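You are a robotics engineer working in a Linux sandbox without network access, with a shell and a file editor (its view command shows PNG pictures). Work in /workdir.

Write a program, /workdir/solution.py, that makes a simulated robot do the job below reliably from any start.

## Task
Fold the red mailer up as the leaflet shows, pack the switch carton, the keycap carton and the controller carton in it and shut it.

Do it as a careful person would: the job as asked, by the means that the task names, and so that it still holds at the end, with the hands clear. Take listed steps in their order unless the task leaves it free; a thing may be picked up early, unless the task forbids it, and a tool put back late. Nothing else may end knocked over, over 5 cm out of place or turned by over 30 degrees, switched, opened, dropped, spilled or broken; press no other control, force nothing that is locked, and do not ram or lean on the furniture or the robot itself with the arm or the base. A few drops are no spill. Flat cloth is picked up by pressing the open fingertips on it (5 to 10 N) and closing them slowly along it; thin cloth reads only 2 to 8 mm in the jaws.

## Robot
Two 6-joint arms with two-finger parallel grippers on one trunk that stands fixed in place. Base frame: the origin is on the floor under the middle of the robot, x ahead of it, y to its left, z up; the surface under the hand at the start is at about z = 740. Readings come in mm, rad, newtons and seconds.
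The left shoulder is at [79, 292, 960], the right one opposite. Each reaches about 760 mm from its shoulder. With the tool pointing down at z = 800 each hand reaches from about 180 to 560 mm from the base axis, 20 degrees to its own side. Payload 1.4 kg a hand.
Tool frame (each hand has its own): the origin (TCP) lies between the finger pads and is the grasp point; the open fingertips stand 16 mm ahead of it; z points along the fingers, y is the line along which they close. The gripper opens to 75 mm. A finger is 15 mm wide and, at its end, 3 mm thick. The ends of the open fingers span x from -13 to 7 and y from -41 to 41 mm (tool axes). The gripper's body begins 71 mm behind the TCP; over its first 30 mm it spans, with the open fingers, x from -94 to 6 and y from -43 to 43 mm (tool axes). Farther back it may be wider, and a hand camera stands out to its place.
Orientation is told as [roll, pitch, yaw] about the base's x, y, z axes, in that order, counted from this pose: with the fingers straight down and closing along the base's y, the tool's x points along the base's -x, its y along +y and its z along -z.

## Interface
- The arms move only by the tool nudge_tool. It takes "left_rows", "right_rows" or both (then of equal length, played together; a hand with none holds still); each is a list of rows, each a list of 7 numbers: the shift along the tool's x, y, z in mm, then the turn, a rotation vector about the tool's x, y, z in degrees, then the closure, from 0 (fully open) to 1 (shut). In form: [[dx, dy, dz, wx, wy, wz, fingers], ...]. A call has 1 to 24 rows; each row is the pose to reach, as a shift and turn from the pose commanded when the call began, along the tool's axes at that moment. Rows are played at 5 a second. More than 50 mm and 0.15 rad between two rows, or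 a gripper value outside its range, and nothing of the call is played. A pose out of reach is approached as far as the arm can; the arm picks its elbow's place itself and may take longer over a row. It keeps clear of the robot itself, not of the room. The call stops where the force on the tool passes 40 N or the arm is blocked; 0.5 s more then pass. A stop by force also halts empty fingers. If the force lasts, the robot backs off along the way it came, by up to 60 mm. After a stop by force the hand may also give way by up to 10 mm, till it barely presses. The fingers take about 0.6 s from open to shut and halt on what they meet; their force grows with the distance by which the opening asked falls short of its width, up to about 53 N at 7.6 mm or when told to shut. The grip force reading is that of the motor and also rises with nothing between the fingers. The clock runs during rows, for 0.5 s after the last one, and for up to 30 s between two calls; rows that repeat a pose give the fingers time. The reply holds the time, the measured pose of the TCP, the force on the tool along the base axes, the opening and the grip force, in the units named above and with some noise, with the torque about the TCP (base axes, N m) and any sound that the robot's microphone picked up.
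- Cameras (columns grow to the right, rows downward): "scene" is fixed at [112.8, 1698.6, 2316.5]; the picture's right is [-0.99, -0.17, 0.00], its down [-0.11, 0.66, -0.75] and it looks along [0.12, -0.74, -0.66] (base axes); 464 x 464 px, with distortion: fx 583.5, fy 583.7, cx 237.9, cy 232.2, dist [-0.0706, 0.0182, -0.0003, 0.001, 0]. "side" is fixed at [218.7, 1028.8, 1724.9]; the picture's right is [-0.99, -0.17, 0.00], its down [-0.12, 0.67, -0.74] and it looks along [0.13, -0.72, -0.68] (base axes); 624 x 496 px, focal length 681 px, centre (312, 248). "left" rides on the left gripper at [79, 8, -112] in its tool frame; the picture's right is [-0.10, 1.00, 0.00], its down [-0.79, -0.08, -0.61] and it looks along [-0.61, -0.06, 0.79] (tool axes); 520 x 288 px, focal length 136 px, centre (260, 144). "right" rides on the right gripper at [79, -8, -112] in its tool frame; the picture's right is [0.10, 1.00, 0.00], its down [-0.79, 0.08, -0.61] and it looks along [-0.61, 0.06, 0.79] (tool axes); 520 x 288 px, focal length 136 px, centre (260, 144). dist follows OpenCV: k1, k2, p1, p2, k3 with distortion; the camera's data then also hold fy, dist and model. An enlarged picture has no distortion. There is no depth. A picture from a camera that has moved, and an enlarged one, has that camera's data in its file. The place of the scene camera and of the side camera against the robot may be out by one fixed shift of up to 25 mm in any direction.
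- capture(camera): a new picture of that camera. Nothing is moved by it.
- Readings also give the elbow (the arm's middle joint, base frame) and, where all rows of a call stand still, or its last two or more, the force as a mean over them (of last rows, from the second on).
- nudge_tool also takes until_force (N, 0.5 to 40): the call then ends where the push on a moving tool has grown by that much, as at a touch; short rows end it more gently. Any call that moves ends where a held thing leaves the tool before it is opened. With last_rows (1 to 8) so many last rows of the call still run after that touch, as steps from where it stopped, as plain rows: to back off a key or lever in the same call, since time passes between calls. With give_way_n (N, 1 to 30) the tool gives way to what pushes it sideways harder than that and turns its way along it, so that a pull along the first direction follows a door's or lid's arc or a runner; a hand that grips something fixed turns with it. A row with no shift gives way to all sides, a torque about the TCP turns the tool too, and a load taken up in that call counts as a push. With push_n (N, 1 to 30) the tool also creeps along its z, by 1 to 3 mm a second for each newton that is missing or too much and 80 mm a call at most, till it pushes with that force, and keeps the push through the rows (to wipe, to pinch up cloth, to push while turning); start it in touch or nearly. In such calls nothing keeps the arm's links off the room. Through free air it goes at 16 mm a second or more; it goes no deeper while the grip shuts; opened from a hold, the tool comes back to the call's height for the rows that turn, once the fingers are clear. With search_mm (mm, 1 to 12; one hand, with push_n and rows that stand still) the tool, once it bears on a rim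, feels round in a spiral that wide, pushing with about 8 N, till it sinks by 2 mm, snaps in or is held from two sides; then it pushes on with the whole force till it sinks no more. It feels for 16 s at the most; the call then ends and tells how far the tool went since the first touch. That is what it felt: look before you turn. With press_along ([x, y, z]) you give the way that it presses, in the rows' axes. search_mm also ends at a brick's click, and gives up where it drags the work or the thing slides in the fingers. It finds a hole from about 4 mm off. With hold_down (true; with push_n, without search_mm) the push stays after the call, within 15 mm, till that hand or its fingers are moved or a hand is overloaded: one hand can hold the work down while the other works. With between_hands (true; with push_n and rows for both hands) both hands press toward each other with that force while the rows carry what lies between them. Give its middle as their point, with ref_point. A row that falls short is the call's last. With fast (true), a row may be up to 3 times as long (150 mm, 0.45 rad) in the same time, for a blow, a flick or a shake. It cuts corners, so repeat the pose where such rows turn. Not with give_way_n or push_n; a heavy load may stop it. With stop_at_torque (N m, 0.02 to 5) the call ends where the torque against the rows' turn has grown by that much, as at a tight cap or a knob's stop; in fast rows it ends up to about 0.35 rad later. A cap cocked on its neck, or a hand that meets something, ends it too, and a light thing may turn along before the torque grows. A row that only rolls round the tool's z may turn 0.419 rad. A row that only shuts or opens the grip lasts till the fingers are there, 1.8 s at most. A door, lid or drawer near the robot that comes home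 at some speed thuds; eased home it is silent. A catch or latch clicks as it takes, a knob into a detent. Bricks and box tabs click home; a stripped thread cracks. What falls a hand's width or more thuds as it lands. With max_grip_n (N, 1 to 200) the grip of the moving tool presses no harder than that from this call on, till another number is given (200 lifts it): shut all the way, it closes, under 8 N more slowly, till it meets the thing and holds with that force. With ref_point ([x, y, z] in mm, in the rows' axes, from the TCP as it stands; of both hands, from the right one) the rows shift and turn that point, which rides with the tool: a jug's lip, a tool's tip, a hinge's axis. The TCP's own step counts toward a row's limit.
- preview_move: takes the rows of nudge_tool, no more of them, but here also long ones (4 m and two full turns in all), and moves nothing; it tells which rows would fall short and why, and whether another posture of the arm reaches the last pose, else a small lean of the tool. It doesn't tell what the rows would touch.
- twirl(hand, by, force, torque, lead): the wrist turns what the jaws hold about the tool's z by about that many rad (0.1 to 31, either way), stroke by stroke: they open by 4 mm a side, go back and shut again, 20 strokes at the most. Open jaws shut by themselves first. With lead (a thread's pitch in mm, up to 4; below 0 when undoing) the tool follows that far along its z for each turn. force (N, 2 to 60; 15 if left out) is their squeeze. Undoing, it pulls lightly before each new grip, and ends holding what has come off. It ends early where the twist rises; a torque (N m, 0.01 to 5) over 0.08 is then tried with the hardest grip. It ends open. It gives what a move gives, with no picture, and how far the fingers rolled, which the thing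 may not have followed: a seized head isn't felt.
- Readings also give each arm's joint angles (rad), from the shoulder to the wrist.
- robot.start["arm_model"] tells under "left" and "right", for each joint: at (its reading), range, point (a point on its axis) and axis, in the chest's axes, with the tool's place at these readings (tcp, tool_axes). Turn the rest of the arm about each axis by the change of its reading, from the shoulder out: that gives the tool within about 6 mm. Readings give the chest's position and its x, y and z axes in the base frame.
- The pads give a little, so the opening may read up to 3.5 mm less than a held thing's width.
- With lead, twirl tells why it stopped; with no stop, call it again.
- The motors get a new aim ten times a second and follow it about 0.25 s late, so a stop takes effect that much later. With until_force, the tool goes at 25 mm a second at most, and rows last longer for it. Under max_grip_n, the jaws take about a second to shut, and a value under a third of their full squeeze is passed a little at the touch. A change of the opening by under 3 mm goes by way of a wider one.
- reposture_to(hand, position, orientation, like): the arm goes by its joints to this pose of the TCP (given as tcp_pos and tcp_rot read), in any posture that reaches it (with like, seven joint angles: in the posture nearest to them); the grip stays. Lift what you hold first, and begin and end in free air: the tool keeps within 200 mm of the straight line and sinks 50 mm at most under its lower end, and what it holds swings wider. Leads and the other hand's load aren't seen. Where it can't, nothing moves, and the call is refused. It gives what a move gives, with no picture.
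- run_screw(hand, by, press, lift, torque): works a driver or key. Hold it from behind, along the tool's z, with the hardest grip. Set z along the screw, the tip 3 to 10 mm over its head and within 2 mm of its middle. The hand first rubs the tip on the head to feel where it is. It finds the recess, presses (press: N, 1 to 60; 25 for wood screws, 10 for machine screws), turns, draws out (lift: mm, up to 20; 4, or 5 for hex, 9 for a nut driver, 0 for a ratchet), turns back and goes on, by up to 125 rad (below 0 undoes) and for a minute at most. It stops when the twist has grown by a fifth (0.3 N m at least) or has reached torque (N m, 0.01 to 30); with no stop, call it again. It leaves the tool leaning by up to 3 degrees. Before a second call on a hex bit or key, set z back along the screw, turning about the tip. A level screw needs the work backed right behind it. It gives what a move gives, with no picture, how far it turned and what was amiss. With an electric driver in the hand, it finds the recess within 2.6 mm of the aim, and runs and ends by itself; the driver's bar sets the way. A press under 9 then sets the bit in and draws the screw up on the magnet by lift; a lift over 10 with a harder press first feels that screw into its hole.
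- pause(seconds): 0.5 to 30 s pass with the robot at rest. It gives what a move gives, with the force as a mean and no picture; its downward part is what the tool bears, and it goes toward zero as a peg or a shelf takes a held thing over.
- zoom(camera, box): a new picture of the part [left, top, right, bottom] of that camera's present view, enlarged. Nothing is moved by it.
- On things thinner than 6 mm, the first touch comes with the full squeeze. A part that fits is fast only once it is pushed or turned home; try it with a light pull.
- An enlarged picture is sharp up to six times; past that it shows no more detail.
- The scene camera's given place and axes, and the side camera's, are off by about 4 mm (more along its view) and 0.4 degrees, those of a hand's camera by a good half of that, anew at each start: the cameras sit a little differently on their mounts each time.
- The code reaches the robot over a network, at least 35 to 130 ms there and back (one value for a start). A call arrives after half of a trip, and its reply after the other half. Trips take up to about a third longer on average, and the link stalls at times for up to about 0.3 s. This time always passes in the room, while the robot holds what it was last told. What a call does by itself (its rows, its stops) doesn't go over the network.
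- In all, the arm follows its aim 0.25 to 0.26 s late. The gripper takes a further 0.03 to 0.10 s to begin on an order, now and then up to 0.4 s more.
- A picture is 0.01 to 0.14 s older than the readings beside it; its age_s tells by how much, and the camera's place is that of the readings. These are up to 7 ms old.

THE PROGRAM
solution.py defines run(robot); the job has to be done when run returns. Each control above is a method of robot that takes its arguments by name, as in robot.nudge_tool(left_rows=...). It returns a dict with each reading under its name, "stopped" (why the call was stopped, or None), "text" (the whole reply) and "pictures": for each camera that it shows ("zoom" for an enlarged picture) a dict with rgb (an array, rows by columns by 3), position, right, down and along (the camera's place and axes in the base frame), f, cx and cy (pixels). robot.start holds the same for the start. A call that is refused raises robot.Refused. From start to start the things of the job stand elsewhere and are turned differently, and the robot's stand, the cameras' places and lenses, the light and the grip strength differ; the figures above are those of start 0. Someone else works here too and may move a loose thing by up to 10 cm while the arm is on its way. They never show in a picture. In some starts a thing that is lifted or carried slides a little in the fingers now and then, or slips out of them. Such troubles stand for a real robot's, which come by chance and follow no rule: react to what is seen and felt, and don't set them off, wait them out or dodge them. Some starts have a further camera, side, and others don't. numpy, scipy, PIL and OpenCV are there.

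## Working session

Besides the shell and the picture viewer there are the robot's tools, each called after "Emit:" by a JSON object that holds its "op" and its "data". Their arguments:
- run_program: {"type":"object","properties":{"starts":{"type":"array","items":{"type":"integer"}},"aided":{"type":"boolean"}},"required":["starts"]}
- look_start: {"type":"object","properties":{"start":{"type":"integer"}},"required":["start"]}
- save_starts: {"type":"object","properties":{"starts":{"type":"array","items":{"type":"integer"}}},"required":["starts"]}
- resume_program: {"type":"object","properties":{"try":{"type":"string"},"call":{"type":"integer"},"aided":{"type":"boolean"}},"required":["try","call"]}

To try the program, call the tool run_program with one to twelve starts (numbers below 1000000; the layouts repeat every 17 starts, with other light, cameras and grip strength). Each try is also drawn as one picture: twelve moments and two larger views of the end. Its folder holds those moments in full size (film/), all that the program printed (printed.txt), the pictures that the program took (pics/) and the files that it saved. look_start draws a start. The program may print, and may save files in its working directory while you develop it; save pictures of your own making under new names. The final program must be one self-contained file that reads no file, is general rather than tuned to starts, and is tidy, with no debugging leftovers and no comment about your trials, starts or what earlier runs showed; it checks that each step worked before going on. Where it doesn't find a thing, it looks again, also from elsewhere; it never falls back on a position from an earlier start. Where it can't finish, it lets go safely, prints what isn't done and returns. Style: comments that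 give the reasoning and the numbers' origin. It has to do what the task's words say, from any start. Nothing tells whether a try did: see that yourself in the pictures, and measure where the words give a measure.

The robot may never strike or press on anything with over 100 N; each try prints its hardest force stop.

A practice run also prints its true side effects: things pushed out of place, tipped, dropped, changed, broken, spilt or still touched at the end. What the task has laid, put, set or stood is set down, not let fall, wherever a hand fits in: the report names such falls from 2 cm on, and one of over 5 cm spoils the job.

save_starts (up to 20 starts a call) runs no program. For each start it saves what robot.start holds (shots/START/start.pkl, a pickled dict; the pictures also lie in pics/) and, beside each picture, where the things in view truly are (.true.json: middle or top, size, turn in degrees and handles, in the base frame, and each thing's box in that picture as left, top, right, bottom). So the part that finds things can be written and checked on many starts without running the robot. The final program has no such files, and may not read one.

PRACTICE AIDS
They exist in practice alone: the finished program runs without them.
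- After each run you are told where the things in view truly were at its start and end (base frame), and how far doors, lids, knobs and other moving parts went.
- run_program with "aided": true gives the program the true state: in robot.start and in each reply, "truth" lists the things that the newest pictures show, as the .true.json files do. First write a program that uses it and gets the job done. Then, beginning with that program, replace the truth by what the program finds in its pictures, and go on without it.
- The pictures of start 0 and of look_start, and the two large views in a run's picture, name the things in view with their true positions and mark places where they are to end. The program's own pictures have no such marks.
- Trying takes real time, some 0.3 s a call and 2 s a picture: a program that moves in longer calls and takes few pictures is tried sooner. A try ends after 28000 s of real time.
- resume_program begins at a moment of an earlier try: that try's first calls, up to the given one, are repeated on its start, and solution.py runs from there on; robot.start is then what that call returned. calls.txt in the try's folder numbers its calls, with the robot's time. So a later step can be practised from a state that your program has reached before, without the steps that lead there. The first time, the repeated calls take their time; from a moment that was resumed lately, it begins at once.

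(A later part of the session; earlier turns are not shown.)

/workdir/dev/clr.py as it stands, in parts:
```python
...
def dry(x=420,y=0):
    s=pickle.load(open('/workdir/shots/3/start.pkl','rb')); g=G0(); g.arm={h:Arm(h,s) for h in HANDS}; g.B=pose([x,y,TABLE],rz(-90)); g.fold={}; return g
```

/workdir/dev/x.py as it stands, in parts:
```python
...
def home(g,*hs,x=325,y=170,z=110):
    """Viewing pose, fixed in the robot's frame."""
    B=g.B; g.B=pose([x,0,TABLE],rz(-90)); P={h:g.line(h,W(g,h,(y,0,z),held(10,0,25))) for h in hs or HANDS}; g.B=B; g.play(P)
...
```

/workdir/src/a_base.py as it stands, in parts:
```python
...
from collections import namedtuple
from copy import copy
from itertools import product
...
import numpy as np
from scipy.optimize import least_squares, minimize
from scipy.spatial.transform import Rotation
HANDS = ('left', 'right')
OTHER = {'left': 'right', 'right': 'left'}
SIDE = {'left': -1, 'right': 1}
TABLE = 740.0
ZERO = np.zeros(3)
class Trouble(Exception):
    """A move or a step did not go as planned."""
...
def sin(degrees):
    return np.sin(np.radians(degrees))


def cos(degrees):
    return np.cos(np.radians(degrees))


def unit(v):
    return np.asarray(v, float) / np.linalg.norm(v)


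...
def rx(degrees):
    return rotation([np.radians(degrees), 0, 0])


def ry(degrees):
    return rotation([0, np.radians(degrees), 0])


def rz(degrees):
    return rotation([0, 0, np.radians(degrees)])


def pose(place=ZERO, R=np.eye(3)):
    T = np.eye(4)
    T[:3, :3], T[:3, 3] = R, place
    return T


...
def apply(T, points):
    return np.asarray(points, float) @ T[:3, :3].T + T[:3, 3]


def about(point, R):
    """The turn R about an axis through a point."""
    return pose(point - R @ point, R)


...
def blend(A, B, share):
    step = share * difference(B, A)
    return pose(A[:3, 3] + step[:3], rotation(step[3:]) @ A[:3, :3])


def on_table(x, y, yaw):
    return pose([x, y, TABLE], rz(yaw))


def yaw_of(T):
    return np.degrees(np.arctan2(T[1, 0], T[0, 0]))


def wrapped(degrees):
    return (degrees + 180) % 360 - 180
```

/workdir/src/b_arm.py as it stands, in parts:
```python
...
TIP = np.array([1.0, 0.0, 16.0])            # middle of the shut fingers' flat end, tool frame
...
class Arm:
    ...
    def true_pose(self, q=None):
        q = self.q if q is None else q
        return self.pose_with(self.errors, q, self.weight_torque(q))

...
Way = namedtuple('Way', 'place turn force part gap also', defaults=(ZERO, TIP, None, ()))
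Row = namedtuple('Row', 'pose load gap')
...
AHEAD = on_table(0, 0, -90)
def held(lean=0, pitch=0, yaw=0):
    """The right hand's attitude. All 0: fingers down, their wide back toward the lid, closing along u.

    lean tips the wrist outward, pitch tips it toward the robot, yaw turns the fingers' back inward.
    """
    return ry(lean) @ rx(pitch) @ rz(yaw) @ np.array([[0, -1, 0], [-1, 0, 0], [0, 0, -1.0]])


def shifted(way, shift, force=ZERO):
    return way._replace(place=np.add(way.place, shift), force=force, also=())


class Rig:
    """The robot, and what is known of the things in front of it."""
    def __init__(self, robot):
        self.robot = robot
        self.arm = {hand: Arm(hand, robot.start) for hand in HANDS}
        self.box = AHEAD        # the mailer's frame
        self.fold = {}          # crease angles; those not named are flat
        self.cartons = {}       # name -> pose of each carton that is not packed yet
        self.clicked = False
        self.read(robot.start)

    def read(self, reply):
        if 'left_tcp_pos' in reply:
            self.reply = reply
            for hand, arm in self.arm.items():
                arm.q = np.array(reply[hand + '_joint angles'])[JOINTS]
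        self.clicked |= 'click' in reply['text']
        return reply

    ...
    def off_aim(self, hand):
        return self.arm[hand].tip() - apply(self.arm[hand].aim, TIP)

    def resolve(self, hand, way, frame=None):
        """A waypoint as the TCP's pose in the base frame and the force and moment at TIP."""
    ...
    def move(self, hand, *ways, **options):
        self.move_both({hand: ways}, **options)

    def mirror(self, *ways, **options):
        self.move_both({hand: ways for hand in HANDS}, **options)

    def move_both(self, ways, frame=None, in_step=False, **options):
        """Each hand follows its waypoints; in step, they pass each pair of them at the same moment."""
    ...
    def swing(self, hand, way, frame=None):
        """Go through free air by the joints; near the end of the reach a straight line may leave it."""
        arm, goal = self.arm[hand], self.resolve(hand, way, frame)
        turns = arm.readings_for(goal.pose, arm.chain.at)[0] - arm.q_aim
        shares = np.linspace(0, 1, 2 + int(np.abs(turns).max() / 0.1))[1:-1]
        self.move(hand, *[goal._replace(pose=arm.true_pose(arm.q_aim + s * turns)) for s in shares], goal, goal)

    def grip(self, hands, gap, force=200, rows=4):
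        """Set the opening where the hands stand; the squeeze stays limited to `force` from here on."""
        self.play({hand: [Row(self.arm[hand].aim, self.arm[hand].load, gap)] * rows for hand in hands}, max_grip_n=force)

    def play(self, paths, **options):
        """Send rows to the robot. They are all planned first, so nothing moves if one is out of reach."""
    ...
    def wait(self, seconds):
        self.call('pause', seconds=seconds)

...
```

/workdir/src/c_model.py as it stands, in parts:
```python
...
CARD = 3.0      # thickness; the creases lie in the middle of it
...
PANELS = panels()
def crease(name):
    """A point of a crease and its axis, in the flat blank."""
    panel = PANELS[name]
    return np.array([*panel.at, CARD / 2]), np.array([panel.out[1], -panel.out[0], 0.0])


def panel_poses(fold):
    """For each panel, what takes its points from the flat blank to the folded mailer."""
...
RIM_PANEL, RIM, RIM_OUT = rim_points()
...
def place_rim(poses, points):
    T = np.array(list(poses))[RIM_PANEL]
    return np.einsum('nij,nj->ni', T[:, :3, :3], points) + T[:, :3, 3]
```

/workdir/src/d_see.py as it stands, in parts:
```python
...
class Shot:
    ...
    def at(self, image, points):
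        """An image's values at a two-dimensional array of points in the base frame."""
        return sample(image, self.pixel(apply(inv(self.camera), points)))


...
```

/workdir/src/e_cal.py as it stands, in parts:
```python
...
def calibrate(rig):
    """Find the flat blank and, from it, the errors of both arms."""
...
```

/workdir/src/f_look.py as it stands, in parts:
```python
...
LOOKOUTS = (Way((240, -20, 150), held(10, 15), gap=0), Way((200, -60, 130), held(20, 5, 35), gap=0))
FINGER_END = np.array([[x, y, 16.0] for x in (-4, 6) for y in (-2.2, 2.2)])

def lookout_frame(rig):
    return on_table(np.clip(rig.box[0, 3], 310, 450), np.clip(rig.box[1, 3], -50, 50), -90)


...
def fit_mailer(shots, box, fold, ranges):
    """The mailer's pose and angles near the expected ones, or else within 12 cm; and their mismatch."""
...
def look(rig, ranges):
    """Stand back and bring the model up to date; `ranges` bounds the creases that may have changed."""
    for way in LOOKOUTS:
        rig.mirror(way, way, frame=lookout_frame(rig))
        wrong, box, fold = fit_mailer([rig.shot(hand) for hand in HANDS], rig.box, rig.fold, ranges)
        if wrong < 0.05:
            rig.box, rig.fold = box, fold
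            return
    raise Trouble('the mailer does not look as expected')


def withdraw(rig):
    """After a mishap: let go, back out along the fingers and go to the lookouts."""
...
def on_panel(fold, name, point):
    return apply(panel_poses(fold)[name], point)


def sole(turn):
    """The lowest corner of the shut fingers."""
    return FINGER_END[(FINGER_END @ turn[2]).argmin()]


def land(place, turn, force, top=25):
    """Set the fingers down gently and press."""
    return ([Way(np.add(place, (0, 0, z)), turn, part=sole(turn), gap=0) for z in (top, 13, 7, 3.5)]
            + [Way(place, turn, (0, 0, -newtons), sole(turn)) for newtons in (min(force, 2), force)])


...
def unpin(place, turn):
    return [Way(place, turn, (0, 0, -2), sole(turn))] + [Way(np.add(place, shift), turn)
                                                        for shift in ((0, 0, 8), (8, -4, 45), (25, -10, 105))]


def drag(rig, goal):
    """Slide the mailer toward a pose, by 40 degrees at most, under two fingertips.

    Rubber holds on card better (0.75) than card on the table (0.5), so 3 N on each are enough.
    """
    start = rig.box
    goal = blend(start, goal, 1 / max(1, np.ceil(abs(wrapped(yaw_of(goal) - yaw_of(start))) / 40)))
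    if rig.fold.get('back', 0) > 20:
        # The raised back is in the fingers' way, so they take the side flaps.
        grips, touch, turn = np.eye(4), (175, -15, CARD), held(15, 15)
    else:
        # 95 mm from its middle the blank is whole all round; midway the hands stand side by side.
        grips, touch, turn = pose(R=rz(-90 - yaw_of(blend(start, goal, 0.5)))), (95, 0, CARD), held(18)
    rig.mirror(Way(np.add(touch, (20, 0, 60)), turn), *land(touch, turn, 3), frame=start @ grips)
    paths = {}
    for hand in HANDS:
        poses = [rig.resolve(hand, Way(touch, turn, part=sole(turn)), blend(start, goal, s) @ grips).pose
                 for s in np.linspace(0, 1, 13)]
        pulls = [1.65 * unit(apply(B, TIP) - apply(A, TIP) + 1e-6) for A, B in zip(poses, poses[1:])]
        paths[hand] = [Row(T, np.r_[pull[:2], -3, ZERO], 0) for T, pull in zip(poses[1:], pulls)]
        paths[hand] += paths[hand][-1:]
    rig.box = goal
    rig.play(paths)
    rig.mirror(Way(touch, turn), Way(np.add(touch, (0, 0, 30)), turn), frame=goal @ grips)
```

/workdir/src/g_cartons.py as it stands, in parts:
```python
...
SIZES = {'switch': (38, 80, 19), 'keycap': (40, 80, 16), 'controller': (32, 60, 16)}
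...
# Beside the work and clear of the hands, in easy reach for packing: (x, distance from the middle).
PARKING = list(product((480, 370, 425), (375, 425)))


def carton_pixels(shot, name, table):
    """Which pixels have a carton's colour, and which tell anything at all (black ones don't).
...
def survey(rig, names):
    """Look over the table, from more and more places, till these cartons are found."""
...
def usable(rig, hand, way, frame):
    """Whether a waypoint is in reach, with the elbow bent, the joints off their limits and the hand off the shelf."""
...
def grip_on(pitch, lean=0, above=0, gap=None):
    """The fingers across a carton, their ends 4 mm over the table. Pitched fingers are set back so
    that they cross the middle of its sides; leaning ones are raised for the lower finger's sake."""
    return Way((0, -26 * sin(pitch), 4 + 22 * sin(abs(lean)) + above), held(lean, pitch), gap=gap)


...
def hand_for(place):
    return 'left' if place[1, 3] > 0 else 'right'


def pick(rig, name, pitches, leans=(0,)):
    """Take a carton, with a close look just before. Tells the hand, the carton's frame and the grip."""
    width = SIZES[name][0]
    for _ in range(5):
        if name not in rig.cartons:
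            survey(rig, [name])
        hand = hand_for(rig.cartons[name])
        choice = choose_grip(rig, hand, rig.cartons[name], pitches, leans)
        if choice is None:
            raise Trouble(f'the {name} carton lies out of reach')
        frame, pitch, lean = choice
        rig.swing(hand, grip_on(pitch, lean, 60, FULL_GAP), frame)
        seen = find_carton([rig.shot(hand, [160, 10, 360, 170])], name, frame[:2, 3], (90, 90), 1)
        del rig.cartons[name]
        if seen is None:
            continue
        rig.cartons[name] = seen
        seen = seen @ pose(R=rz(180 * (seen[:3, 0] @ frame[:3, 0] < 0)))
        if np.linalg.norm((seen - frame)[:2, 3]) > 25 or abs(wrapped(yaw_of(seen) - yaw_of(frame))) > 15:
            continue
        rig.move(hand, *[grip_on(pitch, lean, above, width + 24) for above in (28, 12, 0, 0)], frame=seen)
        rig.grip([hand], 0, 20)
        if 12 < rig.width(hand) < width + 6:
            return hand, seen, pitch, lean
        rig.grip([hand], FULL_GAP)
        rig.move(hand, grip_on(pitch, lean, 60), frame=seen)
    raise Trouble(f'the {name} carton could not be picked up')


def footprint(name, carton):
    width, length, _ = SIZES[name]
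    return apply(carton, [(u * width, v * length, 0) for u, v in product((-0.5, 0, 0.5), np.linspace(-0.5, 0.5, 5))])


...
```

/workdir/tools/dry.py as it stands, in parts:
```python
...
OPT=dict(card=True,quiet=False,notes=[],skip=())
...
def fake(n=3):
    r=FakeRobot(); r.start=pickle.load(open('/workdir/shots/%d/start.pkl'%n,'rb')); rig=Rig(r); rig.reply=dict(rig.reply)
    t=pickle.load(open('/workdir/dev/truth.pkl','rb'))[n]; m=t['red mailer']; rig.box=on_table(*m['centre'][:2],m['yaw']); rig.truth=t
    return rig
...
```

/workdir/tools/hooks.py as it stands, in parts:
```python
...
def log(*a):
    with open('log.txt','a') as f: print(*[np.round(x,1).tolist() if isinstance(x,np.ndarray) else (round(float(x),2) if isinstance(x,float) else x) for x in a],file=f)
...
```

```bash
cd /workdir; cat > src/h_tray.py <<'EOF'
# ------------------------------------------------------------------------------- folding the tray
# Measured on the card: a crease yields at about 190 N mm (front and back wall), 175 (lid), 163 (tuck),
# 110 (side wall) and 95 (wing). It goes to 140 degrees at most and springs back to about half of its
# farthest angle, so walls and ears are bent all the way and then rest at a little over 80 degrees.

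FRONT_CREASE = crease('front')[0]
SETTLE = 4      # seconds for which a crease is held at its farthest


def pinching(panel, point, slant, out=0, **rest):
    """The fingers on both faces of a panel. They reach in from its side, slanted toward its crease;
    `out` draws them back along themselves."""
    return Way(apply(panel, np.add(point, (out * cos(slant), out * sin(slant), 0))),
               panel[:3, :3] @ rz(slant) @ held(90), **rest)


def lift_back(rig):
    """Raise the back wall from the table, with the lid as its lever.

    No finger fits under flat card, so the right one presses against the far edge of the lid's wing
    and takes it up by friction. That lasts to 40 degrees and leaves the lid 8 degrees up, enough to
    get under it for two further passes. The left hand holds the blank down.
    """
    def push(back, turn, along, part, lift=None, reach=196):
        place = on_panel({'back': back, 'lid': np.interp(back, [0, 14, 25], [0, 10, 9])}, 'right wing', (103, reach, CARD))
        out = unit((place - crease('back')[0]) * [0, 1, 1])
        lift = np.interp(back, [0, 14, 25], [0, 2, 1.5]) if lift is None else lift
        # The wing's edge is slanted, so a part of the push goes sideways.
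        return Way(place, turn, -along * (out + [0.3 * out[1], 0, 0]) + lift * np.cross([1, 0, 0], out), part)

    low, steep, upright = held(8, 18, -10), held(15, 10, -10), held(20)
    end, shank = np.array([6, 0, 13]), np.array([6, 0, 2])
    middle, flap = ((5, -20, CARD), held(30, 0, 90)), ((142, 15, CARD), held(35, -5))
    angle = rig.fold.get('back', 0)
    rig.move('right', Way((190, 170, 110), held(12, 15), gap=0))
    if angle < 28:
        behind = [Way((106, 215, 60), low, part=end), Way((105, 206, 9), low, part=end)]
        rig.move_both({'right': behind, 'left': pin(*middle, 18)})
        if angle < 6:
            rig.move('right', Way((105, 203, CARD), low, (0, 0, -1), end),
                     *[Way((103, 196, CARD), low, force, end) for force in ((-0.5, -2, -1), (-1.2, -4.5, -1))],
                     *[push(back, held(8, max(18, back + 14), -10), 4.5, end)
                       for back in (0, 1, *range(2, 18, 2), 18, 21, 24, 27, 31, 35, 39)],
                     shifted(push(39, held(8, 45, -10), 0, end), (5, 15, 10)), *behind)
        rig.move('right', Way((103, 196, 19), low, (-1, -3, 0), shank),
                 *[push(back, low, 4, shank) for back in (10, 14, 18, 24, 30, 38, 46)],
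                 *[push(back, steep, max(0, (78 - back) / 8), shank) for back in range(54, 95, 8)],
                 *[push(back, steep, 0, shank, 0, reach) for back, reach in ((80, 196), (65, 199), (50, 204), (35, 210))])
        # The lid is about to swing over the base, so the left hand moves out to the side flap.
        rig.move('left', Way(np.add(middle[0], (0, 0, 37)), middle[1]), *land(*flap, 18, 37))
    else:
        rig.move_both({'right': [shifted(push(angle - 8, steep, 0, shank, 0, 210), (u, 0, 0)) for u in (60, 0)],
                       'left': pin(*flap, 18)})
    rig.move('right', *[push(back, steep, np.interp(back, [60, 80], [2, 0]), shank, (back - 28) / 42)
                        for back in range(40, 91, 10) if back > angle],
             *[push(back, upright, 0, (6, 0, 15), reach=184) for back in (100, 110, 120, 130, 140, 144)])
    rig.wait(SETTLE)
    rig.move('right', *[push(back, upright, 0, (6, 0, 15), 0, 184) for back in (130, 115, 100, 85, 70, 60)])
    rig.move_both({'right': [Way((200, 110, 140), upright), Way((200, -20, 140), upright)], 'left': unpin(*flap)})
    rig.fold.update({'back': 81, 'right wing': 8})


def start_front(rig):
    """Lift the front wall's edge off the table: hold that wall down and tip the rest up by the lid."""
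    start, lid, wing = (rig.fold.get(name, 0) for name in ('back', 'lid', 'right wing'))

    def hold(tipped, back, pull=0, **rest):
        panel = about(FRONT_CREASE, rx(tipped)) @ panel_poses({'back': back, 'lid': lid, 'right wing': wing})['right wing']
        return pinching(panel, (110, 170, CARD / 2), 40, force=pull * panel[:3, 1], part=ZERO, **rest)

    aside, wall = Way((230, 0, 160), held(25, 5, 60), gap=45), ((40, -72, CARD), held(35, 22, 90))
    rig.move_both({'right': [aside, *[hold(0, start, out=out) for out in (90, 50, 20, 0, 0)]],
                   'left': [Way((100, -90, 70), wall[1]), *land(*wall, 15)]})
    rig.grip(['right'], 0, 25, 2)
    # The back crease is opened meanwhile, or the lid would come over the left hand.
    rig.move('right', *[hold(tipped, np.interp(tipped, [0, 55], [start, 55]), min(3, tipped / 4.3))
                        for tipped in (5, 13, 20, 30, 40, 48, 55)])
    rig.wait(SETTLE)
    rig.move('right', hold(45, 58, 2), hold(35, 61, 1), hold(25, 63))
    rig.move('left', *unpin(*wall)[:3], Way((120, -90, 90), wall[1]))
    # As the tray comes down it rocks over the front wall's edge, 21 mm toward the robot.
    rig.box = rig.box @ pose([0, -21, 0])
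    rig.move('right', hold(12, 64), hold(0, 65), hold(0, 65))
    rig.grip(['right'], 45, rows=2)
    rig.move('right', hold(0, 65, out=40), hold(0, 65, out=90), aside)
    rig.fold.update(front=24, back=66)


def raise_front(rig):
    """Wedge a finger under the front wall and bend the wall inward, over the finger that holds the base."""
    start, base = rig.fold['front'], ((28, 22, CARD), held(22, 6, 90))

    def push(angle, moment=0, along=0):
        pitch = np.interp(angle, [35, 70, 95, 125], [28, 18, 20, 45])
        out, inward = rx(-angle) @ [0, -1, 0], rx(-angle) @ [0, 0, 1]
        # While the finger's face (14 degrees off its axis) is steeper than the wall, it bears on the wall's edge.
        wedge = max(0, 104 - pitch - angle)
        tip = FRONT_CREASE + [27, 0, 0] + (58 - 14 * cos(wedge)) * out - (CARD / 2 + 14 * sin(wedge)) * inward
        return Way(tip, held(43, pitch, 90), moment / (58 if wedge > 2 else 43) * inward - along * out, (1, -2.2, 16))

    rig.move_both({'right': [shifted(push(start), shift) for shift in [(50, -20, 80)] * 10 + [(8, -16, 14), (0, -9, 0)]],
                   'left': pin(*base, 24)})
    angles = [*np.arange(start, 58, 10), *[angle for angle in (65, 75, 85, 95, 105, 117, 129, 141) if angle > start]]
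    rig.move_both({'right': [push(angle, min(270, 9 * (angle - start)), np.interp(angle, [25, 55, 75], [2, 1.5, 0]))
                             for angle in angles],
                   'left': [Way(*base, (0, -3, -24), sole(base[1]))]})
    rig.wait(SETTLE)
    rig.move_both({'right': [push(130, 200), push(115, 130), push(100, 60), push(85), push(72), Way((72, -100, 110), held(30, 15, 90))],
                   'left': [Way(*base, (0, 0, -20), sole(base[1]))] * 9 + unpin(*base)})
    rig.fold['front'] = 82


def behind_lid(rig, back, force=0, out=0):
    """A finger behind the lid, next to its wing. The lid's crease gives 2.5 degrees for each newton."""
    place = on_panel({'back': back, 'lid': rig.fold.get('lid', 0) + 2.5 * force}, 'lid', (92 + out, 172, -2.5))
    return Way(place, rx(np.interp(back, [75, 110, 140], [-5, 12, 22])) @ held(62, 0, 90), rx(back) @ [0, 0, force])


def raise_back(rig):
    """Bend the back wall all the way inward once more, so that it stands."""
    start, flap = rig.fold['back'], ((142, 5, CARD), held(35))
    rig.move_both({'right': [Way((230, 20, 130), held(45, 5, 60)), behind_lid(rig, start - 6, out=65), behind_lid(rig, start - 6)],
                   'left': pin(*flap, 18)})
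    rig.move('right', *[behind_lid(rig, back, 2.6 * (back - start) / (140 - start)) for back in np.linspace(start, 142, 8)])
    rig.wait(SETTLE)
    rig.move('right', *[behind_lid(rig, back, max(0, (back - 82) / 25)) for back in (130, 115, 100, 85, 72)])
    rig.move_both({'right': [behind_lid(rig, 72, out=65), Way((230, 0, 150), held(25, 5, 50))], 'left': unpin(*flap)})
    rig.fold['back'] = 82


def fold_ears(rig, hand):
    """Turn the two ears of one side inward, each with a fingertip that goes round its crease."""
    def push(end, angle, force=0, radius=34):
        normal = np.array([sin(angle), end * cos(angle), 0])
        place = np.array([90 + radius * cos(angle), end * (53 - radius * sin(angle)), 13]) + 5 * normal
        return Way(place, held(40, np.interp(angle, [40, 120], [0, 18]) * (end > 0), -62), -force * normal)

    base, turn = ((25, 12, CARD), held(25, 17, 90)), held(40, 0, -62)
    holding = pin(*base, 19)
    for name, end in ((f'{hand} back ear', 1), (f'{hand} front ear', -1)):
        if rig.fold.get(name, 0) < 70:
            rig.move_both({hand: [Way((185, 40 * end, 90), turn), Way((160, 70 * end, 35), turn), push(end, -18, radius=38)],
                           OTHER[hand]: holding})
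            holding = holding[-1:]
            rig.move(hand, *[push(end, angle, 2.2) for angle in (10, 30, 50, 70, 90, 110, 125, 141)])
            rig.wait(SETTLE)
            rig.move(hand, push(end, 125, 1.4), push(end, 105, 0.6), push(end, 85), push(end, 60), Way((150, 25 * end, 30), turn))
            rig.fold[name] = 80
    rig.move_both({hand: [Way((185, -30, 100), turn)], OTHER[hand]: unpin(*base)})


def square_up(rig):
    """Push the front and back walls upright again: working the ears draws them outward."""
    def push(angle, moment=0):
        out, inward = rx(-angle) @ [0, -1, 0], rx(-angle) @ [0, 0, 1]
        return Way(FRONT_CREASE + [50, 0, 0] + 44 * out - CARD / 2 * inward, turn, moment / 44 * inward, (1, -2.2, 16))

    base, turn = ((34, -5, CARD), held(30, 17, 90)), held(35, 20, 90)
    rig.move_both({'right': [Way((100, -100, 90), turn), push(58)], 'left': pin(*base, 20)})
    rig.move('right', push(75, 40), push(85, 110), push(92, 130), push(92, 130), push(70), Way((120, -100, 80), turn),
             Way((230, 20, 110), held(50, 5, 80)), behind_lid(rig, 62, out=65),
             *[behind_lid(rig, *step) for step in ((62, 0), (75, 0.4), (85, 0.9), (93, 1), (93, 1), (72, 0))])
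    rig.move_both({'right': [behind_lid(rig, 72, out=65), Way((230, 0, 110), held(25, 5, 50))], 'left': unpin(*base)})
    rig.fold.update(front=82, back=82)


def roll_side(rig, hand):
    """Raise one side flap, roll it over the ears and press it down inside till its tabs click."""
    other, v, flat = OTHER[hand], -8, held(55, 26)

    def push(angle):
        out, inward = ry(-angle) @ [1, 0, 0], ry(-angle) @ [0, 0, 1]
        return Way([93, v, CARD / 2] + 44 * out - 3.5 * inward, flat, 2 * inward - 0.7 * out)

    def straddle(upper, lower, force):
        """One finger bends the inner wall, the other one keeps the outer wall up (90 N mm) against that."""
        upper, lower = (np.array([u, v, z]) for u, z in (upper, lower))
        span = upper - lower
        gap, keep = np.linalg.norm(span), max(0, (90 + np.cross(upper - [93, 0, CARD / 2], force)[1]) / lower[2])
        return Way(upper, held(np.degrees(np.arctan2(span[2], -span[0])), 26), force, (1, gap / 2, 16), gap,
                   [((-keep, 0, 0), (1, -gap / 2, 16))])

    def rolled(angle, low):
        top = np.array([np.interp(angle, [0, 90], [93, 86]), 0, np.interp(angle, [0, 90], [66, 60])])
        out, inward = ry(-angle) @ [0, 0, 1], ry(-angle) @ [-1, 0, 0]
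        return straddle((top + 42 * out - np.interp(angle, [45, 150], [3.5, 1.5]) * inward)[::2], (95, low), 2.6 * inward)

    # The other hand takes the front wall and tips the tray by 7 degrees, so a finger gets under the flap.
    wall, tipped = Way((55, -54, 38), held(30, 4, 90)), about(np.array([150, 0, 0]), ry(7))
    rig.move_both({other: [shifted(wall, (35, -8, 75))._replace(gap=34), shifted(wall, (10, -2, 28)), wall],
                   hand: [Way((255, v, 50), flat, gap=0)]})
    rig.grip([other], 0, 30)
    rig.move_both({hand: [Way((245, v, 15), flat)] * 2, other: [Way(apply(tipped, wall.place) + [0, 0, 5], tipped[:3, :3] @ wall.turn)]})
    rig.move(hand, Way((195, v, 9), flat))
    rig.move_both({hand: [Way((190, v, 20), flat)],
                   other: [shifted(wall, (0, 0, 3)), shifted(wall, ZERO, (0, 0, -3)), Way((55, -53, 38), held(30, 0, 90), (0, 0, -14))]})
    rig.move(hand, Way((180, v, 30), flat, (-0.7, 0, 0.5)), Way((155, v, 36), flat, (-1, 0, 0.3)), *map(push, (50, 65, 80, 88)))
    rig.move(hand, straddle((96, 102), (130, 50), (-1, 0, 0)), straddle((80, 101), (113, 48), (-1.5, 0, -0.5)),
             *[rolled(*step) for step in ((45, 42), (70, 42), (90, 42), (110, 40), (130, 32))])
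    # The fingers end astride the double wall and squeeze it; pushed down, the tabs go into their slots.
    astride = Way((89.6, v + 6, 14), held(0, 26))
    rig.move(hand, rolled(150, 25), *[shifted(astride, (-7.6, 0, -1), (-1, 0, -down))._replace(gap=25) for down in (4, 1.5)])
    rig.move(hand, *[astride._replace(gap=0)] * 3, max_grip_n=20)
    rig.move(hand, *[Way(astride.place, held(lean, 26), (0, 0, -down)) for lean, down in ((0, 10), (-4, 20), (-8, 24), (-8, 24), (0, 0))])
    rig.grip([hand], 26, rows=2)
    top = (89.5, -6, 62), held(10, 14, 90)
    rig.move(hand, shifted(astride, (0, -28, 66)), Way((100, -30, 105), top[1], gap=0), *land(*top, 8, 22),
             Way(*top), Way((89, -12, 80), top[1]), Way((130, -50, 110), top[1]))
    rig.move(other, wall, wall._replace(gap=30), shifted(wall, (10, -2, 28)), shifted(wall, (35, -8, 75)), max_grip_n=200)
    rig.fold.update({f'{hand} {name}': angle for name, angle in
                     (('outer', 90), ('top', 81), ('inner', 99), ('front ear', 90), ('back ear', 90))})


EOF
cat > src/i_pack.py <<'EOF'
# ----------------------------------------------------------------------------------------- packing
# Where across the tray each carton is lowered and where it is let go. The thick fingers fit between
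# the side walls only within 40 mm of the middle, so the second carton shoves the first one outward.

BERTHS = {'switch': (-38, -38), 'controller': (10, -10), 'keycap': (38, 38)}
PACKING_PITCH = 25      # keeps the fingers' back off the lid and their front off the front wall


def pack(rig, name):
    """Set a carton down in the tray, lengthwise, and clear of where the tuck and the wings will come."""
    hand, frame, pitch, _ = pick(rig, name, [PACKING_PITCH])

    def over(u, above, v=2):
        return rig.resolve(hand, grip_on(pitch, 0, above), rig.box @ pose([u, v, 0]))

    lowered, left = BERTHS[name]
    rig.move(hand, grip_on(pitch, 0, 26), frame=frame)
    rig.move(hand, over(185 * SIDE[hand], 26, -20))
    check_held(rig, hand, name)
    # The walls are 62 mm high.
    rig.move(hand, over(150 * SIDE[hand], 76, -20), over(lowered, 76, -10), over(lowered, 70), over(lowered, 70))
    check_held(rig, hand, name)
    rig.move(hand, *[over(lowered, above) for above in (50, 30, 15, 6, 6)])
    if rig.off_aim(hand)[2] > 8:
        rig.move(hand, over(lowered, 76), over(150 * SIDE[hand], 76, -20), over(185 * SIDE[hand], 26, -20))
        set_down(rig, hand, name, pitch, frame)
        raise Trouble(f'the {name} carton caught on something')
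    rig.move(hand, over(left, 6), over(left, CARD), over(left, CARD))
    rig.grip([hand], rig.width(hand) + 6)
    del rig.cartons[name]
    rig.move(hand, over(left, 30), over(left, 70), over(left, 85, -25), over(150 * SIDE[hand], 95, -25))


def in_tray(rig, shots, name):
    """Whether a good part of a carton's top is seen between the walls."""
    width, length, height = SIZES[name]
    u, v = np.meshgrid(np.arange(-84, 85, 2.0), np.arange(-48, 49, 2.0))
    points = apply(rig.box, np.dstack([u, v, np.full_like(u, CARD + height)]))
    beside = apply(rig.box, np.dstack([u + 130 * np.sign(u), v, 0 * u]))
    seen = False
    for shot in shots:
        bare = shot.at(shot.background, beside) > 0.9
        if bare.sum() > 100:
            table = np.log(np.median(shot.at(shot.rgb, beside)[bare], 0) + 3)
            seen = seen | (shot.at(carton_pixels(shot, name, table)[0], points) > 0.5)
    seen = cv2.morphologyEx(np.atleast_2d(seen).astype('u1'), cv2.MORPH_OPEN, np.ones((5, 5), 'u1'))
    return 4 * seen.sum() > 0.3 * width * length


EOF
cat > src/j_lid.py <<'EOF'
# -------------------------------------------------------------------------------- shutting the lid
# `ajar` is the lid's angle over the tray. Tuck and wings spring back to about 50 degrees, so each of
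# them has to be held while it goes in: the wings first, as they meet the walls first.

def on_wing(fold, wing, down=0, slant=28, pull=0, **rest):
    panel = panel_poses({**fold, 'right wing': wing})['right wing']
    return pinching(panel, (113, 172, CARD / 2), slant, force=(0, -pull, -down), **rest)


def fold_tuck(rig):
    """Take the tuck from its side and turn it square, while the left hand steadies the lid by its wing."""
    lid, tuck, wing = (rig.fold.get(name, 0) for name in ('lid', 'tuck', 'left wing'))

    def bent(angle, give=0):
        return {**rig.fold, 'tuck': angle, 'lid': lid - give}

    def on_tuck(fold, pull=0, **rest):
        return pinching(panel_poses(fold)['tuck'], (57, 234, CARD / 2), 22, force=(0, pull, 0), **rest)

    rig.move_both({'right': [Way((200, 20, 190), held(40, 0, 60), gap=45), *[on_tuck(bent(tuck), out=out) for out in (75, 35, 0)]],
                   'left': [Way((200, 10, 160), held(35, 0, 60), gap=45), *[on_wing(rig.fold, wing, out=out) for out in (55, 25, 0)]]})
    rig.grip(HANDS, 0, 40)
    # The lid is drawn back a little meanwhile, so that its own crease does not take a set.
    up = [bent(angle, 6 * (angle / 93) ** 2) for angle in np.linspace(tuck, 93, 7)[1:]]
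    rig.move_both({'right': [on_tuck(fold, min(1, fold['tuck'] / 20)) for fold in up],
                   'left': [on_wing(fold, wing, 3) for fold in up]}, in_step=True)
    rig.wait(2)
    down = bent(72, 3), bent(52)
    rig.move_both({'right': [on_tuck(fold) for fold in down], 'left': [on_wing(fold, wing, 3) for fold in down]}, in_step=True)
    rig.move_both({'right': [on_tuck(bent(52), out=out, gap=22) for out in (0, 35, 75)],
                   'left': [on_wing(rig.fold, wing, out=out, gap=22) for out in (0, 25, 55)]}, max_grip_n=200)
    rig.fold['tuck'] = 50


def astride(ajar, tuck, on_lid, on_tuck, u, lean, wider=0):
    """The open fingers over the tuck's crease, their tips so far from it on the lid and on the tuck."""
    poses, edge = panel_poses({'back': 90, 'lid': 90 - ajar, 'tuck': tuck}), PANELS['tuck'].at[1]
    far, near = apply(poses['lid'], (u, edge - on_lid, 0)), apply(poses['tuck'], (u, edge + on_tuck, 0))
    span = far - near
    return Way((far + near) / 2 - wider / 2 * unit(span), rx(np.degrees(np.arctan2(span[2], span[1]))) @ held(lean, 0, 90),
               part=(4, 0, 16), gap=np.linalg.norm(span) + wider)


def on_ridge(ajar, down=0, above=0, tuck=55):
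    return shifted(astride(ajar, tuck, 12, 18, 15, np.interp(ajar, [35, 60], [40, 58])), (0, 0, above), (0, 0, -down))


def squeezing(ajar, tuck, moment, above=0, wider=0):
    """Closing the fingers folds the tuck under the lid; together they put this moment on the lid's crease."""
    on_tuck, on_lid = np.interp(tuck, [55, 118], [40, 33]), np.interp(tuck, [50, 110], [25, 31])
    depth = PANELS['tuck'].at[1] - PANELS['lid'].at[1]
    near = 163 * np.clip((tuck - 52) / 41, 0, 1) / on_tuck
    far = max(0, moment - near * (on_tuck + depth * cos(tuck))) / (depth - on_lid)
    way = astride(ajar, tuck, on_lid, on_tuck, 5, np.interp(tuck / 2 - ajar, [-30, 10], [58, 40]), wider)
    return shifted(way, (0, 0, above), rx(tuck - ajar) @ [0, 0, -near] + rx(-ajar) @ [0, 0, -far])


def on_lid(ajar, pitch, gap, force, above=0):
    """The far finger alone on the lid."""
    return Way(on_panel({'back': 90, 'lid': 90 - ajar}, 'lid', (5, 178.6, 0)) + [0, 0, above], rx(pitch) @ held(40, 0, 90),
               rx(-ajar) @ [0, 0, -force], (4, -gap / 2, 16), gap)


def shut_lid(rig):
    """Lead both wings in between the side walls, then the tuck behind the front wall, and press the lid home."""
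    back, wings = rig.fold['back'], {hand: rig.fold.get(f'{hand} wing', 0) for hand in HANDS}

    def carried(ajar, down=3, pull=1, **rest):
        upright = np.interp(ajar, [75, 97], [89, back])
        return on_wing({'back': upright, 'lid': 180 - ajar - upright}, 91, down, 28 + max(0, 74 - ajar), pull, **rest)

    def let_go(outs):
        return [carried(54, 0, 0, out=out, gap=14) for out in outs]

    rig.move_both({hand: [Way((200, 10, 160), held(35, 0, 60), gap=45),
                          *[on_wing(rig.fold, wings[hand], out=out) for out in (55, 25, 0)]] for hand in HANDS})
    rig.grip(HANDS, 0, 35)
    rig.move_both({hand: [on_wing(rig.fold, angle, 2) for angle in np.linspace(wings[hand], 91, 6)[1:]] for hand in HANDS},
                  in_step=True)
    rig.mirror(*map(carried, (90, 82, 75)))
    # From here on the hands cannot turn with the lid, so the wings swivel in a light grip. They are
    # caught between the walls below 61 degrees; one hand or the other keeps the lid under that.
    rig.grip(HANDS, 0, 6, 2)
    rig.mirror(*map(carried, (70, 65, 60, 54)))
    rig.move('left', *let_go((0, 25, 60)), Way((170, -70, 150), held(45, 35, 50), gap=28), on_ridge(55, 0, 45, 80),
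             on_ridge(60, 0, 18), on_ridge(60, 0, 6), on_ridge(60, 1), on_ridge(60, 3.5))
    rig.move('right', *let_go((0, 25, 55)), max_grip_n=200)
    wall = (90, -20, 62), held(22, 12)
    rig.move_both({'left': [on_ridge(*step) for step in ((58, 6), (54, 5), (48, 3.5), (42, 3))],
                   'right': [Way((150, -60, 130), held(15, 50, 5), gap=0), Way((110, -30, 105), wall[1])]})
    rig.move('right', *land(*wall, 20))
    # At 118 degrees the tuck's edge passes inside the front wall.
    rig.move('left', squeezing(45, 55, 0, 5, -20), squeezing(45, 55, 60, 2), squeezing(45, 55, 100),
             *[squeezing(45, tuck, 170) for tuck in (65, 80, 95, 107, 118)])
    rig.move('left', *[squeezing(*step, 260) for step in ((40, 118), (35, 118), (31, 118), (27, 116), (22, 112))])
    rig.move('left', *[on_lid(*step) for step in ((21, 20, 48, 4), (19, 5, 60, 5), (10, 3, 60, 7), (0, 0, 60, 8), (-2, 0, 60, 9))])
    rig.wait(SETTLE)
    rig.move('left', *[on_lid(0, 0, 60, 0, above) for above in (0, 15, 50)])
    rig.move('right', *unpin(*wall))
    rig.fold.update({'back': 90, 'lid': 90, 'tuck': 90, 'left wing': 90, 'right wing': 90})


EOF
grep -n "wingR" runs/04[5-9]_start3/log.txt | head -8 | cut -c1-220
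```

```text
runs/045_start3/log.txt:9:look l [429.4, -0.5] -91.01 {'front': 71, 'back': 70, 'lid': 2} 283 0.67 0.15 T: bearL=0 fearL=0 bearR=0 fearR=0 wingR=8 | 425 1 741 y-91 t0
runs/045_start3/log.txt:10:look r [429.6, 0.5] -91.45 {'front': 67, 'back': 71, 'lid': 2} 293 0.67 0.16 T: bearL=0 fearL=0 bearR=0 fearR=0 wingR=8 | 425 1 741 y-91 t0
runs/045_start3/log.txt:12:back140 [93.3, -47.0, 70.2] F [-0.6, -1.4, -2.5] bearL=-4 fearL=0 topL=0 bearR=-3 fearR=0 wingR=17 | 425 1 741 y-91 t0
runs/045_start3/log.txt:13:look l [428.7, -0.4] -91.13 {'front': 64, 'back': 83, 'lid': 2, 'wingR': 10} 334 0.8 0.16 T: fearL=0 topL=0 bearR=-1 fearR=0 wingR=8 | 424 1 741 y-91 t0
runs/045_start3/log.txt:14:look r [428.9, 0.5] -91.65 {'front': 66, 'back': 83, 'lid': 2, 'wingR': 10} 306 0.7 0.2 T: fearL=0 topL=0 bearR=-1 fearR=0 wingR=8 | 424 1 741 y-91 t0
runs/045_start3/log.txt:16:look l [429.8, 0.8] -91.09 {'front': 63, 'back': 71, 'lid': 2, 'fearR': 81, 'bearR': 83} 289 0.69 0.17 T: front=78 fearL=0 topL=0 bearR=85 fearR=91 wingR=8 | 425 1 741 y-91 t0
runs/045_start3/log.txt:17:look r [428.8, 1.0] -91.5 {'front': 68, 'back': 71, 'lid': 2, 'fearR': 81, 'bearR': 83} 275 0.63 0.18 T: front=78 fearL=0 topL=0 bearR=85 fearR=91 wingR=8 | 425 1 741 y-91 t0
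runs/045_start3/log.txt:18:look l [428.2, -0.5] -91.31 {'front': 63, 'back': 71, 'lid': 1, 'fearL': 81, 'bearL': 80} 267 0.65 0.13 T: bearL=84 fearL=88 bearR=85 fearR=91 wingR=8 | 425 1 741 y-91 t0
```

```bash
cd /workdir; python3 - <<'EOF'
import re
def sub(f,a,b):
    s=open(f).read(); assert s.count(a)==1,(f,a,s.count(a)); open(f,'w').write(s.replace(a,b))
sub('src/a_base.py','least_squares, minimize','least_squares')
sub('src/b_arm.py',"        self.clicked = False\n","        self.carrying = None    # how the carton in the fingers was taken\n        self.clicked = False\n")
s=open('src/f_look.py').read(); i=s.index('def drag(')
s=s[:i]+'''def drag(rig, goal):
    """Slide the mailer toward a pose, by 40 degrees at most, under two fingertips.

    Rubber holds on card better (0.75) than card on the table (0.5), so 3 N on each are enough.
    """
    start = rig.box
    goal = blend(start, goal, 1 / max(1, np.ceil(abs(wrapped(yaw_of(goal) - yaw_of(start))) / 40)))
    if rig.fold.get('back', 0) > 20:
        # The raised back is in the fingers' way, so they take the side flaps or the finished walls.
        grips, turn = np.eye(4), held(15, 15)
        touch = {hand: WALL_TOP if rig.fold.get(f'{hand} outer', 0) > 80 else (175, -15, CARD) for hand in HANDS}
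    else:
        # 95 mm from its middle the blank is whole all round; midway the hands stand side by side.
        grips, turn = pose(R=rz(-90 - yaw_of(blend(start, goal, 0.5)))), held(18)
        touch = dict.fromkeys(HANDS, (95, 0, CARD))
    rig.move_both({hand: [Way(np.add(at, (20, 0, 60)), turn), *land(at, turn, 3)] for hand, at in touch.items()}, start @ grips)
    paths = {}
    for hand, at in touch.items():
        poses = [rig.resolve(hand, Way(at, turn, part=sole(turn)), blend(start, goal, s) @ grips).pose
                 for s in np.linspace(0, 1, 13)]
        pulls = [1.65 * unit(apply(B, TIP) - apply(A, TIP) + 1e-6) for A, B in zip(poses, poses[1:])]
        paths[hand] = [Row(T, np.r_[pull[:2], -3, ZERO], 0) for T, pull in zip(poses[1:], pulls)]
        paths[hand] += paths[hand][-1:]
    rig.box = goal
    rig.play(paths)
    rig.move_both({hand: [Way(at, turn), Way(np.add(at, (0, 0, 30)), turn)] for hand, at in touch.items()}, goal @ grips)


'''
s=s.replace("FINGER_END = ","WALL_TOP = (90, -20, 62)       # a firm place on a finished side wall\nFINGER_END = ")
s=s.replace('''        wrong, box, fold = fit_mailer([rig.shot(hand) for hand in HANDS], rig.box, rig.fold, ranges)
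''','''        rig.shots = [rig.shot(hand) for hand in HANDS]
        wrong, box, fold = fit_mailer(rig.shots, rig.box, rig.fold, ranges)
''')
open('src/f_look.py','w').write(s)
sub('src/b_arm.py',"        self.clicked = False\n","        self.shots = []         # the pictures of the last look\n        self.clicked = False\n")
sub('src/j_lid.py',"wall = (90, -20, 62), held(22, 12)","wall = WALL_TOP, held(22, 12)")
s=open('src/g_cartons.py').read()
s=s.replace('''            return hand, seen, pitch, lean
''','''            rig.carrying = Taken(hand, name, seen, pitch)
            rig.move(hand, grip_on(pitch, lean, LOW), frame=seen)
            return rig.carrying
''').replace('''"""Take a carton, with a close look just before. Tells the hand, the carton's frame and the grip."""''','''"""Take a carton up, with a close look just before."""''')
s=s.replace('''PARKING = list(product((480, 370, 425), (375, 425)))
''','''PARKING = list(product((480, 370, 425), (375, 425)))
LOW, HIGH = 26, 76      # how high a carton is carried over the other cartons and over the 62 mm walls
Taken = namedtuple('Taken', 'hand name frame pitch')
''')
i=s.index('def footprint(')
s=s[:i]+'''def check_held(rig):
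    if rig.width(rig.carrying.hand) < 12:
        raise Trouble(f'the {rig.carrying.name} carton slipped out')


def set_down(rig, spot):
    hand, name, _, pitch = rig.carrying
    rig.move(hand, *[grip_on(pitch, 0, above) for above in (LOW, 8, 1, 0)], frame=spot)
    check_held(rig)
    rig.grip([hand], rig.width(hand) + 16)
    rig.cartons[name], rig.carrying = spot, None
    rig.move(hand, grip_on(pitch, 0, 30), grip_on(pitch, 0, 60), frame=spot)


def put_back(rig):
    """After a mishap with a carton: set it down where it was taken or, if it is lost, forget where that was."""
    hand, name, frame, pitch = rig.carrying
    if rig.width(hand) < 12:
        del rig.cartons[name]
        rig.carrying = None
    else:
        rise = pose([0, 0, max(0, TABLE + HIGH + 4 - rig.arm[hand].tip()[2])])
        rig.move(hand, Row(rise @ rig.arm[hand].true_pose(), np.zeros(6), None), grip_on(pitch, 0, HIGH), frame=frame)
        set_down(rig, frame)


def footprint(name, carton):
    width, length, _ = SIZES[name]
    return apply(carton, [(u * width, v * length, 0) for u, v in product((-0.5, 0, 0.5), np.linspace(-0.5, 0.5, 5))])


def parked(rig, name):
    carton = rig.cartons.get(name, AHEAD)
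    return 355 < carton[0, 3] < 500 and 360 < abs(carton[1, 3]) < 440 and abs(carton[0, 1]) > cos(20)


def park(rig, name):
    """Move a carton out of the way of the folding, to the first place that leaves room for the fingers."""
    hand, _, _, pitch = pick(rig, name, (0, 12, 25, 37, 46), (0, 7, -7, 13, -13))
    others = np.vstack([apply(rig.box, place_rim(panel_poses(rig.fold).values(), RIM))]
                       + [footprint(other, carton) for other, carton in rig.cartons.items() if other != name])

    def room(spot):
        gaps = np.linalg.norm(footprint(name, spot)[:, None, :2] - others[:, :2], axis=2)
        return min(gaps.min(), 25) if usable(rig, hand, grip_on(pitch, 0, 60), spot) else -1

    set_down(rig, max((on_table(x, -SIDE[hand] * y, -90) for x, y in PARKING), key=room))


'''
open('src/g_cartons.py','w').write(s)
s=open('src/i_pack.py').read(); i=s.index('def pack('); j=s.index('def in_tray')
s=s[:i]+'''def pack(rig, name):
    """Set a carton down in the tray, lengthwise, and clear of where the tuck and the wings will come."""
    hand = pick(rig, name, [PACKING_PITCH]).hand

    def over(u, above, v=2):
        return shifted(grip_on(PACKING_PITCH, 0, above), (u * SIDE[hand], v, 0))

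    lowered, released = BERTHS[name]
    outside = SIDE[hand] * 150
    rig.move(hand, over(1.2 * outside, LOW, -20))
    check_held(rig)
    rig.move(hand, over(outside, HIGH, -20), over(lowered, HIGH, -10), over(lowered, HIGH - 6), over(lowered, HIGH - 6))
    check_held(rig)
    rig.move(hand, *[over(lowered, above) for above in (50, 30, 15, 6, 6)])
    if rig.off_aim(hand)[2] > 8:
        raise Trouble(f'the {name} carton caught on something')
    rig.move(hand, over(released, 6), over(released, CARD), over(released, CARD))
    rig.grip([hand], rig.width(hand) + 6)
    del rig.cartons[name]
    rig.carrying = None
    rig.move(hand, over(released, 30), over(released, 70), over(released, 85, -25), over(outside, 95, -25))


'''+s[j:]
s=s.replace("def in_tray(rig, shots, name):","def in_tray(rig, name):").replace("for shot in shots:","for shot in rig.shots:")
open('src/i_pack.py','w').write(s)
EOF
cat > src/k_main.py <<'EOF'
# ---------------------------------------------------------------------------------------- the job

# `done` tells from the last look whether the step is needed; `ranges` bounds the creases that it moves;
# `place` is where the mailer has to lie for it.
Step = namedtuple('Step', 'title done act ranges place', defaults=(None,))
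TRIES = 4
WORKPLACE = on_table(425, 0, -90)       # both hands reach all round the tray here


def recover(rig):
    if rig.carrying:
        put_back(rig)
    withdraw(rig)


def lies_at(rig, goal, shift, turn):
    return np.linalg.norm((rig.box - goal)[:2, 3]) < shift and abs(wrapped(yaw_of(rig.box) - yaw_of(goal))) < turn


def carry_out(rig, step, tries=TRIES):
    """Repeat a step till its result is seen."""
    for _ in range(tries):
        if step.done():
            return
        if step.place is not None and not lies_at(rig, step.place, 16, 6):
            carry_out(rig, Step('bring the mailer to its place', partial(lies_at, rig, step.place, 10, 4),
                                partial(drag, rig, step.place), {}), 8)
        try:
            step.act()
        except Trouble as trouble:
            print(f'While trying to {step.title}: {trouble}')
            recover(rig)
        look(rig, step.ranges)
    if not step.done():
        raise Trouble(f'could not {step.title}')


def plan(rig):
    """The steps in the leaflet's order, each with its test."""
    def past(least, *names):
        return lambda: all(rig.fold.get(name, 0) >= least for name in names)

    def rolled(hand):
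        return past(82, f'{hand} outer')() and rig.fold[f'{hand} top'] + rig.fold[f'{hand} inner'] > 150

    lid = {'back': (0, 96), 'lid': (-8, 16), 'right wing': (0, 24)}
    walls = {'front': (48, 96), 'back': (48, 96), 'lid': (-8, 8)}
    flaps = {'tuck': (0, 96), 'left wing': (0, 96), 'right wing': (0, 96)}
    for name in SIZES:
        yield Step(f'put the {name} carton aside', partial(parked, rig, name), partial(park, rig, name), {})
    # The flat lid reaches far, so the blank lies as near as the table's edge allows: it has lain that near before.
    nearest = apply(rig.box, RIM)[:, 0].min()
    yield Step('lift the back wall', past(55, 'back'), partial(lift_back, rig), lid,
               on_table(np.clip(nearest + 55, 290, 370), -20, -90))
    yield Step('lift the front wall', past(14, 'front'), partial(start_front, rig), {**lid, 'front': (0, 40)},
               pose([20, 0, 0]) @ WORKPLACE)
    yield Step('raise the front wall', past(62, 'front'), partial(raise_front, rig), {**walls, 'front': (0, 96)}, WORKPLACE)
    yield Step('raise the back wall', past(76, 'back'), partial(raise_back, rig), walls, WORKPLACE)
    for hand in ('right', 'left'):
        ears = f'{hand} front ear', f'{hand} back ear'
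        yield Step(f'fold the {hand} ears in', past(70, *ears), partial(fold_ears, rig, hand),
                   {**walls, **dict.fromkeys(ears, (0, 96))}, WORKPLACE)
    yield Step('square the tray', past(76, 'back'), partial(square_up, rig), walls, WORKPLACE)
    for hand in ('right', 'left'):
        yield Step(f'roll the {hand} side wall', partial(rolled, hand), partial(roll_side, rig, hand),
                   {**walls, **{f'{hand} {name}': (0, 104) for name in ('outer', 'top', 'inner')}}, WORKPLACE)
    for name in BERTHS:
        yield Step(f'pack the {name} carton', partial(in_tray, rig, name), partial(pack, rig, name), {}, WORKPLACE)
    yield Step('fold the tuck', past(40, 'tuck'), partial(fold_tuck, rig), {**flaps, 'lid': (-8, 16)}, WORKPLACE)
    yield Step('shut the lid', past(84, 'lid'), partial(shut_lid, rig), {'lid': (0, 96), **flaps}, WORKPLACE)


def get_bearings(rig):
    for _ in range(TRIES):
        try:
            calibrate(rig)
            survey(rig, SIZES)
            return
        except Trouble as trouble:
            print(f'While looking round: {trouble}')
    raise Trouble('the things were not found')


def run(robot):
    rig, steps = Rig(robot), None
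    try:
        get_bearings(rig)
        steps = list(plan(rig))
        while steps:
            carry_out(rig, steps[0])
            steps.pop(0)
        print('The mailer is folded, packed and shut.')
    except Trouble as trouble:
        print(f'Stopped: {trouble}. Not done:', '; '.join(step.title for step in steps) if steps else 'the whole job')
        with suppress(Trouble):
            recover(rig)
EOF
sed -i 's/^from copy import copy/from contextlib import suppress\nfrom copy import copy\nfrom functools import partial/' src/a_base.py
cat > tools/t12.py <<'EOF'
from dry import *
import sys
n=int(sys.argv[1]) if len(sys.argv)>1 else 3
rig=fake(n); OPT['cartons']=False
Rig.width=lambda s,h:s.arm[h].gap if s.arm[h].gap else 30
def lk():
    rig.mirror(LOOKOUTS[0],frame=lookout_frame(rig))
rig.box=on_table(330,-20,-90); lk()
def do(f,*a):
    t=rig.reply['t']; print('==',f.__name__,*a); f(rig,*a); lk(); print('   t',round(rig.reply['t']-t))
do(lift_back); rig.fold['back']=38; do(lift_back)
do(drag,on_table(445,0,-90)); do(start_front); do(raise_front); do(raise_back); do(fold_ears,'right'); do(fold_ears,'left'); do(square_up)
do(roll_side,'right'); do(roll_side,'left')
rig.fold.update(front=90,back=83)
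def pick(rig,name,p):
    h=hand_for(rig.cartons[name]); rig.swing(h,grip_on(25,0,60,75),rig.cartons[name]); rig.move(h,grip_on(25,0,0,40),grip_on(25,0,LOW),frame=rig.cartons[name]); rig.carrying=Taken(h,name,rig.cartons[name],25); return rig.carrying
import dry; dry.pick=pick
rig.cartons={'switch':on_table(480,375,-90),'keycap':on_table(480,-375,-90),'controller':on_table(370,-375,-90)}
for k in BERTHS: do(pack,k)
do(fold_tuck); do(shut_lid)
EOF
cd tools; python3 t12.py 2>&1 | cut -c1-230
```

```text
== lift_back
   t 41
== lift_back
   t 20
== drag [[ 6.123234e-17  1.000000e+00  0.000000e+00  4.450000e+02]
 [-1.000000e+00  6.123234e-17  0.000000e+00  0.000000e+00]
 [ 0.000000e+00  0.000000e+00  1.000000e+00  7.400000e+02]
 [ 0.000000e+00  0.000000e+00  0.000000e+00  1.000000e+00]]
   t 8
== start_front
   start_front:72 [24 rows] l.STRAIN -12@23
   start_front:74 [2 rows] r.fin-rw -2@0
   start_front:76 [7 rows] r.fin-rw -1@0
   start_front:83 [5 rows] r.fin-rw -1@1, r.j4 5@4
   start_front:84 [2 rows] r.j4 5@1, r.fin-rw -0@0
   UNREACHABLE right 0 [ 522. -113.  852.]
Traceback (most recent call last):
  File "/workdir/tools/t12.py", line 12, in <module>
    do(drag,on_table(445,0,-90)); do(start_front); do(raise_front); do(raise_back); do(fold_ears,'right'); do(fold_ears,'left'); do(square_up)
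                                  ~~^^^^^^^^^^^^^
  File "/workdir/tools/t12.py", line 10, in do
    t=rig.reply['t']; print('==',f.__name__,*a); f(rig,*a); lk(); print('   t',round(rig.reply['t']-t))
                                                 ~^^^^^^^^
  File "/workdir/src/h_tray.py", line 85, in start_front
    rig.move('right', hold(0, 65, out=40), hold(0, 65, out=90), aside)
    ~~~~~~~~^^^^^^^^^^^^^^^^^^^^^^^^^^^^^^^^^^^^^^^^^^^^^^^^^^^^^^^^^^
  File "/workdir/src/b_arm.py", line 201, in move
    self.move_both({hand: ways}, **options)
    ~~~~~~~~~~~~~~^^^^^^^^^^^^^^^^^^^^^^^^^
  File "/workdir/src/b_arm.py", line 213, in move_both
    self.play({hand: sum(legs[hand], []) for hand in legs}, **options)
    ~~~~~~~~~^^^^^^^^^^^^^^^^^^^^^^^^^^^^^^^^^^^^^^^^^^^^^^^^^^^^^^^^^
  File "/workdir/tools/dry.py", line 37, in play
    try: a.plan(row.pose,row.load)
         ~~~~~~^^^^^^^^^^^^^^^^^^^
  File "/workdir/src/b_arm.py", line 111, in plan
    raise Trouble('a pose is out of reach')
dry.Trouble: a pose is out of reach
```

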